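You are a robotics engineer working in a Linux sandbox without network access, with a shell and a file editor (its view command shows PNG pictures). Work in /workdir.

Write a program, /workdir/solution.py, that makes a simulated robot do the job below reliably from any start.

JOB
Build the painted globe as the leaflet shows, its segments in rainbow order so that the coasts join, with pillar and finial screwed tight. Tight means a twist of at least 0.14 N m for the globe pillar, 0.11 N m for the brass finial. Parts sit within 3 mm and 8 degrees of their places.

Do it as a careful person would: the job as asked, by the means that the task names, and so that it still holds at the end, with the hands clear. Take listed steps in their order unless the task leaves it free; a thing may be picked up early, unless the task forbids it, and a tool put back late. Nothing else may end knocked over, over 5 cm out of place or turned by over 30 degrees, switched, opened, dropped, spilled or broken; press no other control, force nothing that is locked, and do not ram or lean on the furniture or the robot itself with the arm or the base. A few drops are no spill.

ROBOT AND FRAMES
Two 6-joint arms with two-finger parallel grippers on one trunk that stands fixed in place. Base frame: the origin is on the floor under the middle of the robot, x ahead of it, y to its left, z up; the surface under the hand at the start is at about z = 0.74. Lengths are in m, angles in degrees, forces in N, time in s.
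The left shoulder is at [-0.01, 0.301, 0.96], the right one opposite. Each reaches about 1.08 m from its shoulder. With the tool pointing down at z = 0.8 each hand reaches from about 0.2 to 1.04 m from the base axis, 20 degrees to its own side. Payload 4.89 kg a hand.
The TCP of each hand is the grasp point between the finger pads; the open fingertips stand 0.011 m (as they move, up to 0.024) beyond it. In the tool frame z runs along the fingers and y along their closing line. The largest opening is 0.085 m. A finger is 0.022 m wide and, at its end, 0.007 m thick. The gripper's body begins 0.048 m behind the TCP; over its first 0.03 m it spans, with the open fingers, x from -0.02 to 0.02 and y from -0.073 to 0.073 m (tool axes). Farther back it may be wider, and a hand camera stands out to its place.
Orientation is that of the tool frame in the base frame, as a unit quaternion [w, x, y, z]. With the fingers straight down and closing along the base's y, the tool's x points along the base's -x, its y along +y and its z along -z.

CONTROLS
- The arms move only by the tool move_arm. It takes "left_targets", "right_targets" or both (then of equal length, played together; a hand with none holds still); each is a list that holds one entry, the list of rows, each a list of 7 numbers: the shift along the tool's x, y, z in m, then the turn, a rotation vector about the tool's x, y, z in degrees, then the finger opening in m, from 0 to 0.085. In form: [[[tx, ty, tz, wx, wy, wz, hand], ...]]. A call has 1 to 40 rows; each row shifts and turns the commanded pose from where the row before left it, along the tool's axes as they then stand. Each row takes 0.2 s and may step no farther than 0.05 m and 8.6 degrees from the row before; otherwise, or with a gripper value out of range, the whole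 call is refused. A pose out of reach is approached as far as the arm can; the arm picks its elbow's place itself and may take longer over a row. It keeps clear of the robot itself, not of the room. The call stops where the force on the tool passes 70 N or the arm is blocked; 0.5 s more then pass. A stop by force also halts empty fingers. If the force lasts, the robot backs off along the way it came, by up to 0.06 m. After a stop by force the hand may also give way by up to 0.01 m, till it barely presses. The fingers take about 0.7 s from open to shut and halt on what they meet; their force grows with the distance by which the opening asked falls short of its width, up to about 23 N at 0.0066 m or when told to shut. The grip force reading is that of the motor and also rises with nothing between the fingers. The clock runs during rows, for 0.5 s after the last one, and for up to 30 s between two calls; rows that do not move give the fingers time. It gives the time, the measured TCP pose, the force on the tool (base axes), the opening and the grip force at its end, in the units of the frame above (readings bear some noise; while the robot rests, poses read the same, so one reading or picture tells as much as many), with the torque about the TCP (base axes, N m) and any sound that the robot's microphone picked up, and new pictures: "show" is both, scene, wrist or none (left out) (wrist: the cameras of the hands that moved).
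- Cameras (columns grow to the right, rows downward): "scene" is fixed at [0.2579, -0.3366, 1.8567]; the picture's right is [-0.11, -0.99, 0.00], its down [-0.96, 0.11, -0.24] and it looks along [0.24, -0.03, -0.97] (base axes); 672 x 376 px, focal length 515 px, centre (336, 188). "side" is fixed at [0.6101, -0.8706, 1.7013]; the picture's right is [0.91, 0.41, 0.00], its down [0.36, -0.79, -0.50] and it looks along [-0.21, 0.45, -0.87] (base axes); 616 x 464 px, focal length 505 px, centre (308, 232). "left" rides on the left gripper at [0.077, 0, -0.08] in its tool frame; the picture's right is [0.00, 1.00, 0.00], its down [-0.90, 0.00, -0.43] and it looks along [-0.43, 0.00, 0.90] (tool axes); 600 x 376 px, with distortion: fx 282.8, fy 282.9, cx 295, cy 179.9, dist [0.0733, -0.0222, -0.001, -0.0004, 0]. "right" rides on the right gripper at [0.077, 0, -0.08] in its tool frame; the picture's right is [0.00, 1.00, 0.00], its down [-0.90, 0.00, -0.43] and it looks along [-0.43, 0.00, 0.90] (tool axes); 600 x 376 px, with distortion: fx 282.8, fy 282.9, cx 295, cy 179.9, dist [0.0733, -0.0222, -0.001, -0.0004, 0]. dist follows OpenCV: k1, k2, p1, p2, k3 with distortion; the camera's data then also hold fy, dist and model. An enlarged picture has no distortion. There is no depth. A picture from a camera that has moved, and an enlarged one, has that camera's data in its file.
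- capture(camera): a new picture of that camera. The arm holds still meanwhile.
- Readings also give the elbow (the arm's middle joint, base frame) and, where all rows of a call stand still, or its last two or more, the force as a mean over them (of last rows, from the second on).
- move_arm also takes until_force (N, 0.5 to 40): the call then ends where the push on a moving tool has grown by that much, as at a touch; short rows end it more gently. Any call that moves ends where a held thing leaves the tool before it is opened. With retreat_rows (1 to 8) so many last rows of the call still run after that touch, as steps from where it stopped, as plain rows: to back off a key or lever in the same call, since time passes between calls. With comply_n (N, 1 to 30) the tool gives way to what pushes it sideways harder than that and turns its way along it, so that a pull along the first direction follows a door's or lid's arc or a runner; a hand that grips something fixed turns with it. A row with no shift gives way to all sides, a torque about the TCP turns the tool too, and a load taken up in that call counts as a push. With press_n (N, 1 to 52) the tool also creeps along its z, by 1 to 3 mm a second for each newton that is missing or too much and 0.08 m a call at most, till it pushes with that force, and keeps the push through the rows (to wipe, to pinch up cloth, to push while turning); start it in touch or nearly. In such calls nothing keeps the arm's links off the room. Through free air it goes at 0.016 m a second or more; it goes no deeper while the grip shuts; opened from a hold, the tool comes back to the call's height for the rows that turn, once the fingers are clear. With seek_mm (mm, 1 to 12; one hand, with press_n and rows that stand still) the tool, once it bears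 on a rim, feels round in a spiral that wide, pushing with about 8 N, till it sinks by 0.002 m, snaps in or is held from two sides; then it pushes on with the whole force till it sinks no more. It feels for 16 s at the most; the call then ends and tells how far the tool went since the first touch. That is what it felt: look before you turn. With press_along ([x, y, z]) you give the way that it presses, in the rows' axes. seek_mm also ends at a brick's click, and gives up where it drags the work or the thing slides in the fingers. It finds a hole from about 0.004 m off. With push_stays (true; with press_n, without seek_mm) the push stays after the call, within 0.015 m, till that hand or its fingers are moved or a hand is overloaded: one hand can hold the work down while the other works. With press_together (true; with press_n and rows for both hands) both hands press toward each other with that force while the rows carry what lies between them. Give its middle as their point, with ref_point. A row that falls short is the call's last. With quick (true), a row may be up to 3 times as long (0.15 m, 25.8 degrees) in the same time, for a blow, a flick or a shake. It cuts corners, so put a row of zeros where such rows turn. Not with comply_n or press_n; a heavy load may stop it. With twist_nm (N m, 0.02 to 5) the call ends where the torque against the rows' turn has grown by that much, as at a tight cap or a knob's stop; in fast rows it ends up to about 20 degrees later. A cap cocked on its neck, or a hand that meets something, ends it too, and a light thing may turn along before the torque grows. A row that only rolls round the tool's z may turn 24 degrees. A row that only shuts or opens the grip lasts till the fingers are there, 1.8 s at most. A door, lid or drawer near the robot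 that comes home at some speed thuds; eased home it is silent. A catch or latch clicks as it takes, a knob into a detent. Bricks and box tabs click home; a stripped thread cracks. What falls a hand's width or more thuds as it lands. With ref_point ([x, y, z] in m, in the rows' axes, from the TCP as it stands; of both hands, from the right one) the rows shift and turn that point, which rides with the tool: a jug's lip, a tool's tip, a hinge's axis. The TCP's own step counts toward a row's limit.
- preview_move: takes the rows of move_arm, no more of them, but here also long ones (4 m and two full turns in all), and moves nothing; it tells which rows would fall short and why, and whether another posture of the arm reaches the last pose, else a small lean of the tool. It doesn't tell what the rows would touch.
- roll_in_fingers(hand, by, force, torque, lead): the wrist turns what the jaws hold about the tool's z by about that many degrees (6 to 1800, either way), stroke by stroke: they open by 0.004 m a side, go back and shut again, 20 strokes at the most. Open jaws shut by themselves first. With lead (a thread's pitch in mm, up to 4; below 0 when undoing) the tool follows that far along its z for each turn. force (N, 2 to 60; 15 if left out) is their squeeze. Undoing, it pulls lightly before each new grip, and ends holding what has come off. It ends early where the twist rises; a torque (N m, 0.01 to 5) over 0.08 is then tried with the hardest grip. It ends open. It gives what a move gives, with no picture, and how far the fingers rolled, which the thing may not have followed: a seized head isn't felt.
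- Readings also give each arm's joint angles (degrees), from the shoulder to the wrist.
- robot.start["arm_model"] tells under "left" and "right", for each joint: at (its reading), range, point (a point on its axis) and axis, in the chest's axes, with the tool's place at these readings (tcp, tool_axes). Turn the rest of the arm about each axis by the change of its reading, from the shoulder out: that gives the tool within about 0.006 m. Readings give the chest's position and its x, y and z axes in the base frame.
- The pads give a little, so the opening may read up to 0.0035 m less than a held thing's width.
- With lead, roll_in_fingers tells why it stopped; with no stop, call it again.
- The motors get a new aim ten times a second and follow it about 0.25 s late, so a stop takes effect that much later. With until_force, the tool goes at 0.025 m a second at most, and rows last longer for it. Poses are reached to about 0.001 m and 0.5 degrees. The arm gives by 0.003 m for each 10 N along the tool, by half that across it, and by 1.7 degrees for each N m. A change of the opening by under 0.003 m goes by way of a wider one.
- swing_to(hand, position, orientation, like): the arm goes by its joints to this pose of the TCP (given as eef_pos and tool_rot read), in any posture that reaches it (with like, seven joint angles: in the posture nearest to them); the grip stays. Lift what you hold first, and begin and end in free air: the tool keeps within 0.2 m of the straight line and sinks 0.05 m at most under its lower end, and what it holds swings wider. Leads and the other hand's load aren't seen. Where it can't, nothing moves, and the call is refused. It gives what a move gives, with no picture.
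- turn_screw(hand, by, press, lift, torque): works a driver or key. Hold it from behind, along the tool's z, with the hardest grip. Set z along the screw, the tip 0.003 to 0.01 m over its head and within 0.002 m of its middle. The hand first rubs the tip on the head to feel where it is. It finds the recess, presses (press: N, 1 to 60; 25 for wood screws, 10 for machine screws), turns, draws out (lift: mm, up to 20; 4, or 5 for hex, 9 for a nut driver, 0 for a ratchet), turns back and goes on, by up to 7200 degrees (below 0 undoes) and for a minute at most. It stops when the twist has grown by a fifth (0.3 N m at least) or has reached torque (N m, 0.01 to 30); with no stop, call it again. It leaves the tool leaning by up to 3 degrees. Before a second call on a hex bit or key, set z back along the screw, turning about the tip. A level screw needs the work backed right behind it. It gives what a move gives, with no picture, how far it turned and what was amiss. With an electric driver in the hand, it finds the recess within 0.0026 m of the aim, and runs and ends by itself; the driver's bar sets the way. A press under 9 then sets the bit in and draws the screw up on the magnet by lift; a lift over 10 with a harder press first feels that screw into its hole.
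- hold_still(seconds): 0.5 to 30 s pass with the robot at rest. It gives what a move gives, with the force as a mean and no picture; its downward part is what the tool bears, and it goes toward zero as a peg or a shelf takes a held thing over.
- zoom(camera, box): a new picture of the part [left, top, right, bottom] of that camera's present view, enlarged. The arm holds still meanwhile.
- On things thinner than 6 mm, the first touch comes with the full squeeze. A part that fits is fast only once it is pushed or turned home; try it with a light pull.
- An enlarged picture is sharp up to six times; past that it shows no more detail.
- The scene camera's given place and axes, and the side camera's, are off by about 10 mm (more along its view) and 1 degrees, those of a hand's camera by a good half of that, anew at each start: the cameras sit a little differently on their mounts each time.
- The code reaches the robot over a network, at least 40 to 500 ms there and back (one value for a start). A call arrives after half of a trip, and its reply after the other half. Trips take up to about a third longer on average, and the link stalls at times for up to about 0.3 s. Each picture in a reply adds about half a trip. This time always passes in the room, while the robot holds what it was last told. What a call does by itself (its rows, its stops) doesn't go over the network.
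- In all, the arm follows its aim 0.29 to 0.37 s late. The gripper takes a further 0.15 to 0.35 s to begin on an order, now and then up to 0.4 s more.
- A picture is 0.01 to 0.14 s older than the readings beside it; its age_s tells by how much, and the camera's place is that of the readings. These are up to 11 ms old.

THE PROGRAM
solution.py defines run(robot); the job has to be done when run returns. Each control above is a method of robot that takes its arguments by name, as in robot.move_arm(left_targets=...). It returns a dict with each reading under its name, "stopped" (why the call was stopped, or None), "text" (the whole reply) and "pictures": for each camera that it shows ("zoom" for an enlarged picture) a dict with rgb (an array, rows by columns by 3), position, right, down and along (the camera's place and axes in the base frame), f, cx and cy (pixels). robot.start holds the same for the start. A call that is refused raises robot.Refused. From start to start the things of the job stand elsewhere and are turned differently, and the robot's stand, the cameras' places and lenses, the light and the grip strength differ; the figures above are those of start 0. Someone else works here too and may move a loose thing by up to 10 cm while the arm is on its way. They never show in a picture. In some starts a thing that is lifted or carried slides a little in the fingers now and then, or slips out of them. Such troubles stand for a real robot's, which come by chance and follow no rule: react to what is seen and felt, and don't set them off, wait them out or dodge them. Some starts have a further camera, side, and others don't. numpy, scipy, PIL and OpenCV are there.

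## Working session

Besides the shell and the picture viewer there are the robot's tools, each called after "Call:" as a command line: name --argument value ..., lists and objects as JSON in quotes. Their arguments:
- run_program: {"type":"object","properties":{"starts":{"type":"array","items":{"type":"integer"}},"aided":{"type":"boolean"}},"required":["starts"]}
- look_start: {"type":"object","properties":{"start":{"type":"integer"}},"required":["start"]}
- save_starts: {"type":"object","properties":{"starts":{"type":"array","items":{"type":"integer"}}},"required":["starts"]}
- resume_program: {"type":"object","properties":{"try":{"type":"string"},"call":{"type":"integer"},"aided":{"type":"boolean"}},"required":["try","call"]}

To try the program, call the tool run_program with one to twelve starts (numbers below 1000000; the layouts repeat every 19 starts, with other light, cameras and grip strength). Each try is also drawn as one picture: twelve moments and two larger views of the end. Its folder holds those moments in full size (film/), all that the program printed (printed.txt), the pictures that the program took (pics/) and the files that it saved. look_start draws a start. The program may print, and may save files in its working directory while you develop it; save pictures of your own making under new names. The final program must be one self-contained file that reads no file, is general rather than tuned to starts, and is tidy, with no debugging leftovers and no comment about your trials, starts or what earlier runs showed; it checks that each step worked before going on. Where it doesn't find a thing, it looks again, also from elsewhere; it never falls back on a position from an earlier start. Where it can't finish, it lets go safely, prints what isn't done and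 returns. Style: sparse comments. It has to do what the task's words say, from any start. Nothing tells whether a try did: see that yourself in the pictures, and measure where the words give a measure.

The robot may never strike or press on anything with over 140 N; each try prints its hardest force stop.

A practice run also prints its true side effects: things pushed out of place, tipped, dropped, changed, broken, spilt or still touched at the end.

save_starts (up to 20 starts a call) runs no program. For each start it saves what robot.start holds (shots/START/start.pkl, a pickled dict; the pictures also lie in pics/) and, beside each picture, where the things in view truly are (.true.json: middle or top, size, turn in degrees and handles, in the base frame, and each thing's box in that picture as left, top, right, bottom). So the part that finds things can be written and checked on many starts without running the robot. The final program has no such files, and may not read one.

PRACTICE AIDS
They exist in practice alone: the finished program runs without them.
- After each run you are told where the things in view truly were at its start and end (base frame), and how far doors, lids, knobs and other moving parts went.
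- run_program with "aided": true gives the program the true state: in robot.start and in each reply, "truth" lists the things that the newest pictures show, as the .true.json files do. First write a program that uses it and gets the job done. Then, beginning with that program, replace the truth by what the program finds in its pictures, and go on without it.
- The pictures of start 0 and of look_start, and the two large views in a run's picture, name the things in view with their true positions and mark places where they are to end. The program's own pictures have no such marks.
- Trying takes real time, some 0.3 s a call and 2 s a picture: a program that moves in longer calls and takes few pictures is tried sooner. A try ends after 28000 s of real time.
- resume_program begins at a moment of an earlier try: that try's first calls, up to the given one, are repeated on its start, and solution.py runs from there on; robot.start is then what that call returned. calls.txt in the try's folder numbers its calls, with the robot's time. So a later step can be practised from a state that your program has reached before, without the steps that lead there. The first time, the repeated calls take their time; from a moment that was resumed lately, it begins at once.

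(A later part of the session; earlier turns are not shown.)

View /workdir/o.png

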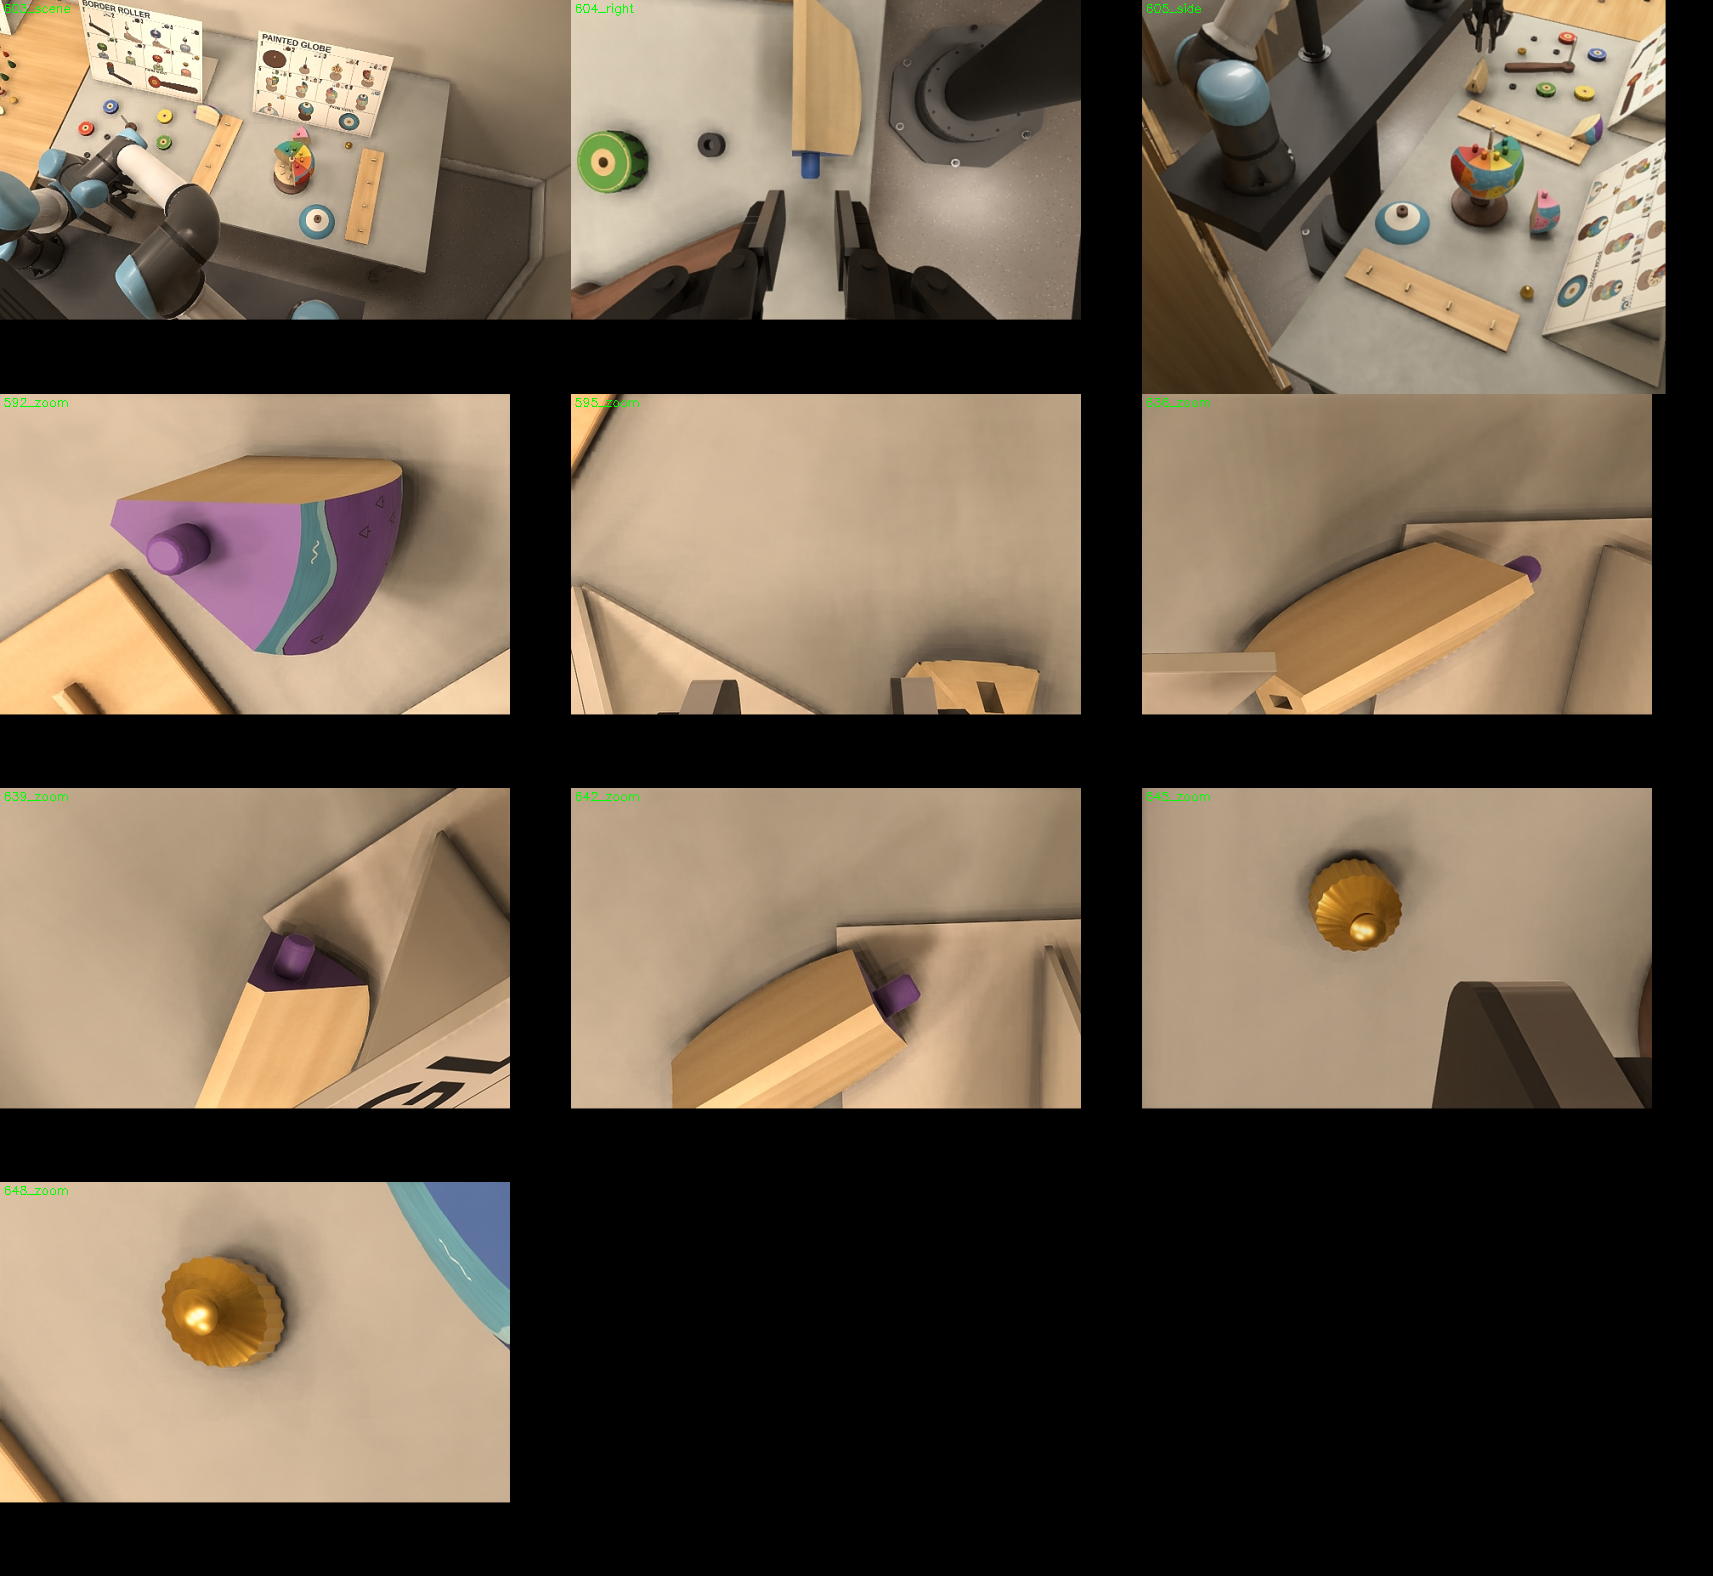

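```bash
cd /workdir; export OMP_NUM_THREADS=1 OPENBLAS_NUM_THREADS=1; cat src/d_room.py; sed -n '/def free_spots/,$p' src/h_plan.py | sed -n '12,200p'; cat > solution.py <<'E'
def run(robot):
    print(robot.start['text'][:500]); print(robot.start['text'][-500:])
E
```

```text
# ---------------------------------------------------------------- what stands on the table

def plane_grid(low, high, step, z):
    x, y = np.meshgrid(np.arange(low[0], high[0], step), np.arange(low[1], high[1], step), indexing="ij")
    return np.stack([x, y, np.full(x.shape, z)], -1)


class Leaflet:
    """A sheet that leans back on a stand; x runs from the middle of its bottom edge to the back."""
    WIDTH, HEIGHT, DEPTH, SLOPE = 0.42, 0.265, 0.195, np.tan(np.radians(30))

    def __init__(self):
        top, side = np.array([self.SLOPE, 0, 1]) * self.HEIGHT, np.array([0, self.WIDTH / 2, 0])
        self.creases = along([top - side, -side, side, top + side], 8 * MM)
        self.middle, self.bound = top / 2, 0.0

    def outline(self, eye):
        points, tangents = self.creases
        return points, unit(np.cross(tangents, points - eye))

    def distance(self, points):
        x, y, z = np.moveaxis(points, -1, 0)
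        section = np.maximum.reduce([0.87 * (z * self.SLOPE - x), x + 0.15 * z - self.DEPTH, z - self.HEIGHT])
        beside = np.abs(y) - self.WIDTH / 2
        return np.where((section > 0) & (beside > 0), np.hypot(section, beside), np.maximum(section, beside))

    def hides(self, eye, points):
        normal = np.array([1, 0, -self.SLOPE])
        share = eye @ normal / ((eye - points) @ normal + 1e-12)
        hit = eye + share[..., None] * (points - eye)
        return (share > 0) & (share < 1.02) & (np.abs(hit[..., 1]) < self.WIDTH / 2) & (hit[..., 2] < self.HEIGHT)

    def find(self, views, points, table):
        """Leaflets show as sloping planes among the points, and are then placed by their edges."""
        points = points[(points[:, 2] > table + 0.015) & (points[:, 2] < table + self.HEIGHT)] - UP * table
        random, found = np.random.default_rng(0), []
        while len(points) > 10:
            best = np.zeros(len(points), bool)
            for seed, yaw in zip(random.choice(points, 3000), random.uniform(-60, 60, 3000)):
                x, y, z = ((points - seed) @ rot_z(yaw)).T
                on = (np.abs(x - z * self.SLOPE) < 3 * MM) & (np.abs(y - random.uniform(-0.2, 0.2)) < self.WIDTH / 2)
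                if on.sum() > best.sum() and np.mean(points[on, 2] > 0.11) > 0.2:
                    best, R = on, rot_z(yaw)
            if best.sum() < 10:
                break
            x, y, z = (points[best] @ R).T
            low, high = np.percentile(y, [5, 95])
            guesses = [Pose(R @ [np.median(x - z * self.SLOPE), middle, table], R)
                       for middle in np.arange(high - self.WIDTH / 2, low + self.WIDTH / 2 + 0.02, 0.02)]
            pose, support = max((fit_edges(self, guess, views, [4, 20, 0, 0, 1, 2], reach=0.014) for guess in guesses),
                                key=lambda fit: fit[1])
            note('leaflet', best.sum(), len(guesses), round(support, 2), pose([.099, 0, 0])[:2] * 1000, round(pose.yaw, 1))  # DBG
            sure = [pose] if support > 0.5 else [guesses[0], guesses[-1]] if best.sum() > 40 else []
            points = points[~best & (self.distance(pose.local(points + UP * table)) > (0.02 if sure else -1))]
            found += sure
        return found


LEAFLET = Leaflet()


class Room:
    LOW, HIGH, CELL = np.array([0.22, -0.95]), np.array([1.0, 0.5]), 5 * MM

    def __init__(self, table, views, leaflets):
        self.table, self.leaflets = table, leaflets
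        self.parts = {}
        self.ground = plane_grid(self.LOW, self.HIGH, self.CELL, table + 5 * MM)
        self.clutter = np.zeros(self.ground.shape[:2])
        grey = (self.vote(views, self.ground, "grey") > 0.6) | (self.distance(self.ground, table=False) < 0)
        gains = [np.cumsum(grey.mean(axis) - 0.35) for axis in (1, 0)]
        self.top, self.bare, self.strangers = np.zeros((3, *grey.shape), bool)
        self.top[tuple(slice(gain[:len(gain) // 2].argmin(), gain.argmax() + 1) for gain in gains)] = True

    def cells(self, points):
        cell = np.rint((points[..., :2] - self.LOW) / self.CELL).astype(int).clip(0, np.array(self.clutter.shape) - 1)
        return cell[..., 0], cell[..., 1]

    def over_table(self, pose):
        return self.top[self.cells(pose.p)]

    def bodies(self, *without):
        return [(SHAPES[name], pose) for name, pose in self.parts.items() if name not in without]

    def in_sight(self, eye, points):
        hidden = [LEAFLET.hides(pose.local(eye), pose.local(points)) for pose in self.leaflets]
        return ~np.any([np.zeros(points.shape[:-1], bool), *hidden], axis=0)

    def vote(self, views, points, *paints):
        """The share of the views that show these paints at each point."""
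        votes, count = 0.0, 0.5
        for view in views:
            cells = view.cells(points)
            seen = view.free[cells] & self.in_sight(view.pose.p, points)
            votes, count = votes + seen * view.paint(*paints)[cells] / 255, count + seen
        return votes / count

    def map_ground(self, views):
        """Marks where the table is bare, and guesses the height of the low things that aren't parts."""
        under = np.min([self.distance(self.ground + UP * z, table=False) for z in (0, 0.02, 0.04)], axis=0) < 7 * MM
        covered = ndimage.binary_opening((self.vote(views, self.ground, "grey") < 0.3) & ~under, np.ones((2, 2)))
        wood = covered & (self.vote(views, self.ground, "wood") > 0.4)
        handles = covered & ndimage.binary_opening(self.vote(views, self.ground, "walnut") > 0.7)
        self.clutter = self.top * np.select([handles, ndimage.binary_erosion(wood, iterations=4), wood, covered],
                                            [0.11, 0.019, 0.01, 0.017])
        self.bare = ndimage.binary_erosion(self.top, iterations=10) & ~covered
        self.strangers = ndimage.binary_opening(covered & self.top & ~wood, np.ones((3, 3)))

    def distance(self, points, without=(), table=True, within=0.08):
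        """From each point to the nearest thing, where that is less than within."""
        flat = points.reshape(-1, 3)
        nearest = flat[:, 2] - self.table if table else np.ones(len(flat))
        for pose in self.leaflets:
            nearest = np.minimum(nearest, LEAFLET.distance(pose.local(flat)) - 4 * MM)
        for shape, pose in self.bodies(*without):
            offset = flat - pose(shape.middle)
            near = np.flatnonzero(np.einsum("ij,ij->i", offset, offset) < (shape.bound + within) ** 2)
            if len(near):
                nearest[near] = np.minimum(nearest[near], shape.distance(pose.local(flat[near])))
        return np.minimum(nearest, within).reshape(points.shape[:-1])

    def above_clutter(self, points):
        return points[..., 2] - self.table - self.clutter[self.cells(points)]


        for other, pose in room.parts.items():
            if other == "foot" or other != name and pose.tilt > 10:
                gap = np.linalg.norm(room.ground - pose(UP * SHAPES[other].height), axis=-1)
                merit -= 0.4 * np.maximum((0.22 if other == "foot" else 0.16) - gap, 0)
        merit[space < (0.06 if name in ("south", "north") else 0.038)] = -1
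        spots = []
        while len(spots) < 12 and merit.max() > -1:
            spots.append(room.ground.reshape(-1, 3)[merit.argmax()])
            merit[np.linalg.norm(room.ground - spots[-1], axis=-1) < 0.04] = -1
        return spots

    def resting(self, shape, spot, R):
        return Pose(spot - R @ shape.middle, R).at_height(self.room.table - (shape.hull @ R[2]).min())

    def place_to_stand(self, name, grip, opening, spots):
        """Where a part can be stood up by the tool at the pose grip in its frame, and then taken from above."""
        lean = np.clip(135 - grip.tilt, 0, self.RIGHTING.get(name, 0))
        R, options = turn(lean * unit(np.cross(UP, grip.R[:, 2]))), []
        if grip.tilt + lean < 109:
            return
        for (rank, spot), yaw in itertools.product(enumerate(spots), range(0, 360, 20)):
            place = self.resting(SHAPES[name], spot, rot_z(yaw) @ R)
            if posture := self.arm.posture(place @ grip):
                options.append((rank + abs(posture[0][2]) / 25 + (posture[0][3] / 130) ** 4, place))
        for _, place in sorted(options, key=lambda option: option[0]):
            stands = [place @ Pose(R=R.T @ rot_z(error)) for error in (-5, 5)]
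            if (self.can_enter(place @ grip, opening, [name])
                    and all(self.supposing(name, stand).grasp_to_fit(name) for stand in stands)):
                yield place

    def place_to_lie(self, name, grip, opening, spots, R):
        """Where a lying part can be laid with its handle toward the arm."""
        if name in (*RAINBOW, "finial"):
            R = turn(unit(np.cross(UP, R[:, 2])) * (90 - Pose(R=R).tilt)) @ R
        for off, spot in itertools.product((0, 30, -30, 60, -60, 100, -100), spots):
            place = self.resting(SHAPES[name], spot, rot_z(heading(self.arm.base - spot) + off - heading(R[:, 2])) @ R)
            body = place(SHAPES[name].hull)
            if (self.room.bare[self.room.cells(body)].all() and self.room.distance(body, [name], False).min() > 8 * MM
                    and self.can_enter((place @ grip).shifted(UP * 2 * MM), opening, [name])):
                yield place

    def slanting_grasps(self, name):
        """The grasps on a part's handle that the hand can get to, the surest first."""
        shape, pose = SHAPES[name], self.room.parts[name]
        levels = np.arange(max(shape.handle[1], shape.handle[2] - 25 * MM), shape.handle[1] - MM, -25 * MM)
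        level_closing = heading(pose.R[2]) + np.array([0, 10, -10, 22, -22])
        azimuths = np.r_[level_closing, level_closing + 180] if pose.tilt > 20 else np.arange(0, 360, 30)
        grasps = [Grasp(shape, azimuth, lean, *rest)
                  for azimuth, lean in itertools.product(azimuths, range(-120, 121, 10))
                  if Pose(R=pose.R @ tool_down(azimuth, lean)).tilt > 120
                  for rest in itertools.product(np.arange(-9, 10, 3) * MM, levels, (14 * MM, 6 * MM))]
        grasps.sort(key=lambda g: g.cost + (g.lean / 30) ** 2 + ((180 - (pose @ g.pose).tilt) / 30) ** 2)
        served = set()
        for grasp in grasps:
            axes = tuple(grasp.pose.R.round(2).flat)
            if grasp.contact > 5.5 * MM and axes not in served and self.can_enter(pose @ grasp.pose, grasp.opening):
                served.add(axes)
                yield grasp

    def stand_ups(self, name):
        spots = self.free_spots(name)
        for grasp in self.slanting_grasps(name):
            for place in itertools.islice(self.place_to_stand(name, grasp.pose, grasp.opening, spots), 4):
                yield grasp, place

    def regrasps(self, name):
        """Grasps and places to stand the part up in the open, then those to lay it where that can be done."""
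        yield from self.stand_ups(name)
        spots, R = self.free_spots(name), self.room.parts[name].R
        for grasp in itertools.islice(self.slanting_grasps(name), 6):
            for place in itertools.islice(self.place_to_lie(name, grasp.pose, grasp.opening, spots, R), 6):
                if any(self.supposing(name, place).stand_ups(name)):
                    yield grasp, place

    def can_slide(self, name, tool, opening, shift):
        room, body = self.room, self.room.parts[name](SHAPES[name].hull)
        bodies = body + np.linspace(0, 1, 9)[:, None, None] * shift
        gaps = np.minimum(room.distance(bodies, [name], table=False), room.above_clutter(bodies) + 4 * MM).min(axis=1)
        return (gaps.min() > min(gaps[0], 2 * MM) - MM and room.top[room.cells(bodies[-1])].all()
                and all(self.can_enter(tool.shifted(share * shift), opening, [name]) for share in (1, 0.7, 0.35)))

    def drags(self, name):
        """Pinches across a lying segment's body, each with its width and a shift that frees the knob."""
        pose = self.room.parts[name]
        frame = Pose(pose(SEGMENT.middle), rot_z(heading(pose.R[:, 2]))).at_height(pose(SEGMENT.hull)[:, 2].min())
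        body = frame.local(pose(SEGMENT.creases[0]))
        shifts = [length * frame.R @ rot_z(angle)[:, 0]
                  for length in (0.06, 0.09, 0.035) for angle in (180, 150, 210, 120, 240, 90, 270, 45, 315, 0)]
        for lean, station in itertools.product((0, -20, 20, -35, 35, -50), (-0.005, -0.02, 0.01, -0.035)):
            across = body[np.abs(body[:, 0] - station) < 0.014, 1]
            width = np.ptp(across)
            opening = round(min(width + 0.018, WIDE), 3)
            tip = [station, across.min() + width / 2, Grasp.GAP + 11 * MM * abs(np.sin(np.radians(lean)))]
            for side in (1, -1):
                tool = (frame @ Pose(tip, tool_down(90 - 90 * side, side * lean))).backed(finger_reach(width))
                if not self.can_enter(tool, opening):
                    continue
                for shift in shifts:
                    if (self.can_slide(name, tool, opening, shift)
                            and any(self.supposing(name, pose.shifted(shift)).regrasps(name))):
                        yield tool, width, opening, shift
                        break

    def collar_grips(self, sweep):
        """Slanting grips on the pillar's collar that can turn clockwise by the sweep, the roomiest first."""
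        pillar, options = self.room.parts["pillar"], []
        for yaw, lean in itertools.product(range(0, 360, 8), (-60, 42)):
            tool = Pose(pillar(UP * 38.5 * MM), tool_down(yaw, lean)).backed(0.01)
            turned = [tool.turned(rot_z(-angle), pillar.p) for angle in np.linspace(0, sweep, 3)]
            if all(map(self.arm.posture, turned)) and all(map(self.arm.path, turned, turned[1:])):
                space = min(self.clearance(pose, 0.056, ["foot", "pillar"]) for pose in turned)
                lean_of_wrist = max(abs(self.arm.posture(pose)[0][2]) for pose in turned)
                if space > 0:
                    options.append((lean_of_wrist / 90 - min(space, 0.02) / 0.01, turned))
        for _, turned in sorted(options, key=lambda option: option[0]):
            if all(self.can_enter(pose, 0.056) for pose in turned):
                yield turned[0]
```

Call:
resume_program --try "033_start124" --call 551

```text
start 124: the program ran to its end; ended at 995 s after 0 calls; force stops 0; side effects: none; picture: runs/035_start124/film.png
truly, at the start (base frame, m): weighted globe foot middle [0.497, -0.25, 0.757], turned -90.0 degrees; south cap middle [0.398, -0.111, 0.793], turned -91.0 degrees; red globe segment middle [0.486, 0.031, 0.799], turned -79.0 degrees; orange globe segment middle [0.509, -0.463, 0.799], turned -20.0 degrees; yellow globe segment middle [0.343, -0.519, 0.799], turned -82.0 degrees; green globe segment middle [0.598, -0.09, 0.779], turned 159.0 degrees; teal globe segment middle [0.438, -0.632, 0.79], turned 143.0 degrees; blue globe segment middle [0.337, 0.145, 0.771], turned 134.0 degrees; purple globe segment middle [0.651, 0.087, 0.755], turned -9.0 degrees; pink globe segment middle [0.625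, -0.253, 0.79], turned -51.0 degrees; north cap middle [0.373, -0.367, 0.761], turned -92.0 degrees; globe pillar middle [0.575, -0.134, 0.84], turned 132.0 degrees; brass finial middle [0.654, -0.414, 0.754], turned 33.0 degrees; drying board middle [0.497, -0.5, 0.749], turned -90.0 degrees; drying board middle [0.506, 0.015, 0.749], turned -97.0 degrees; black spacer middle [0.427, 0.18, 0.744], turned -180.0 degrees
truly, at the end (base frame, m): weighted globe foot middle [0.498, -0.253, 0.757], turned -108.0 degrees; south cap middle [0.498, -0.253, 0.855], turned -91.0 degrees; red globe segment middle [0.47, -0.281, 0.874], turned -135.0 degrees; orange globe segment middle [0.498, -0.293, 0.874], turned -90.0 degrees; yellow globe segment middle [0.526, -0.282, 0.874], turned -46.0 degrees; green globe segment middle [0.538, -0.254, 0.874], turned -1.0 degrees; teal globe segment middle [0.527, -0.226, 0.874], turned 43.0 degrees; blue globe segment middle [0.337, 0.145, 0.771], turned 134.0 degrees; purple globe segment middle [0.651, 0.087, 0.755], turned -9.0 degrees; pink globe segment middle [0.625, -0.253, 0.79], turned -51.0 degrees; north cap middle [0.373, -0.367, 0.761], turned -92.0 degrees; globe pillar middle [0.498, -0.253, 0.862], turned 122.0 degrees; brass finial middle [0.654, -0.414, 0.754], turned 33.0 degrees; black spacer middle [0.427, 0.18, 0.744], turned -180.0 degrees; large thumb nut middle [0.397, 0.35, 0.747], turned 180.0 degrees; roller handle middle [0.467, 0.292, 0.791], turned -152.0 degrees
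clock: 995.1
left_eef_pos: [0.3594, 0.6231, 1.1471]
left_tool_rot: [0.0, 0.0, 1.0, 0.0]
left_contact_force: [0.2, 0.3, 0.6]
left_wrist_torque: [0.01, 0.04, 0.02]
left_gripper_width: 0.0852
left_finger_force: 0.0
left_joint angles: [-55.9, -21.3, 0.0, 106.5, 85.1, 90.0, -55.9]
left_elbow: [-0.0227, 0.2892, 1.3556]
right_eef_pos: [0.3243, 0.2126, 0.8289]
right_tool_rot: [0.075, 0.698, -0.682, 0.205]
right_contact_force: [-0.1, -0.1, 0.0]
right_wrist_torque: [0.02, 0.01, 0.0]
right_gripper_width: 0
ght_wrist_torque: [0.02, 0.01, 0.0]
right_gripper_width: 0.0249
right_finger_force: 0.0
right_joint angles: [63.0, 45.5, 0.0, 72.3, 101.8, 109.8, -25.6]
right_elbow: [0.1926, -0.147, 1.2595]
right hand out of reach, approached as far as the arm can: row 3 (row 3: the arm would meet the other arm; short by 0.004 m and 0.0 degrees)
right joints allow a turn about the tool's z of: [200.0, -140.0]
chest position: [-0.0001, -0.0, 0.9601]
chest axes: [[1.0, 0.0, 0.0], [0.0, 1.0, 0.0], [0.0, 0.0, 1.0]]
```

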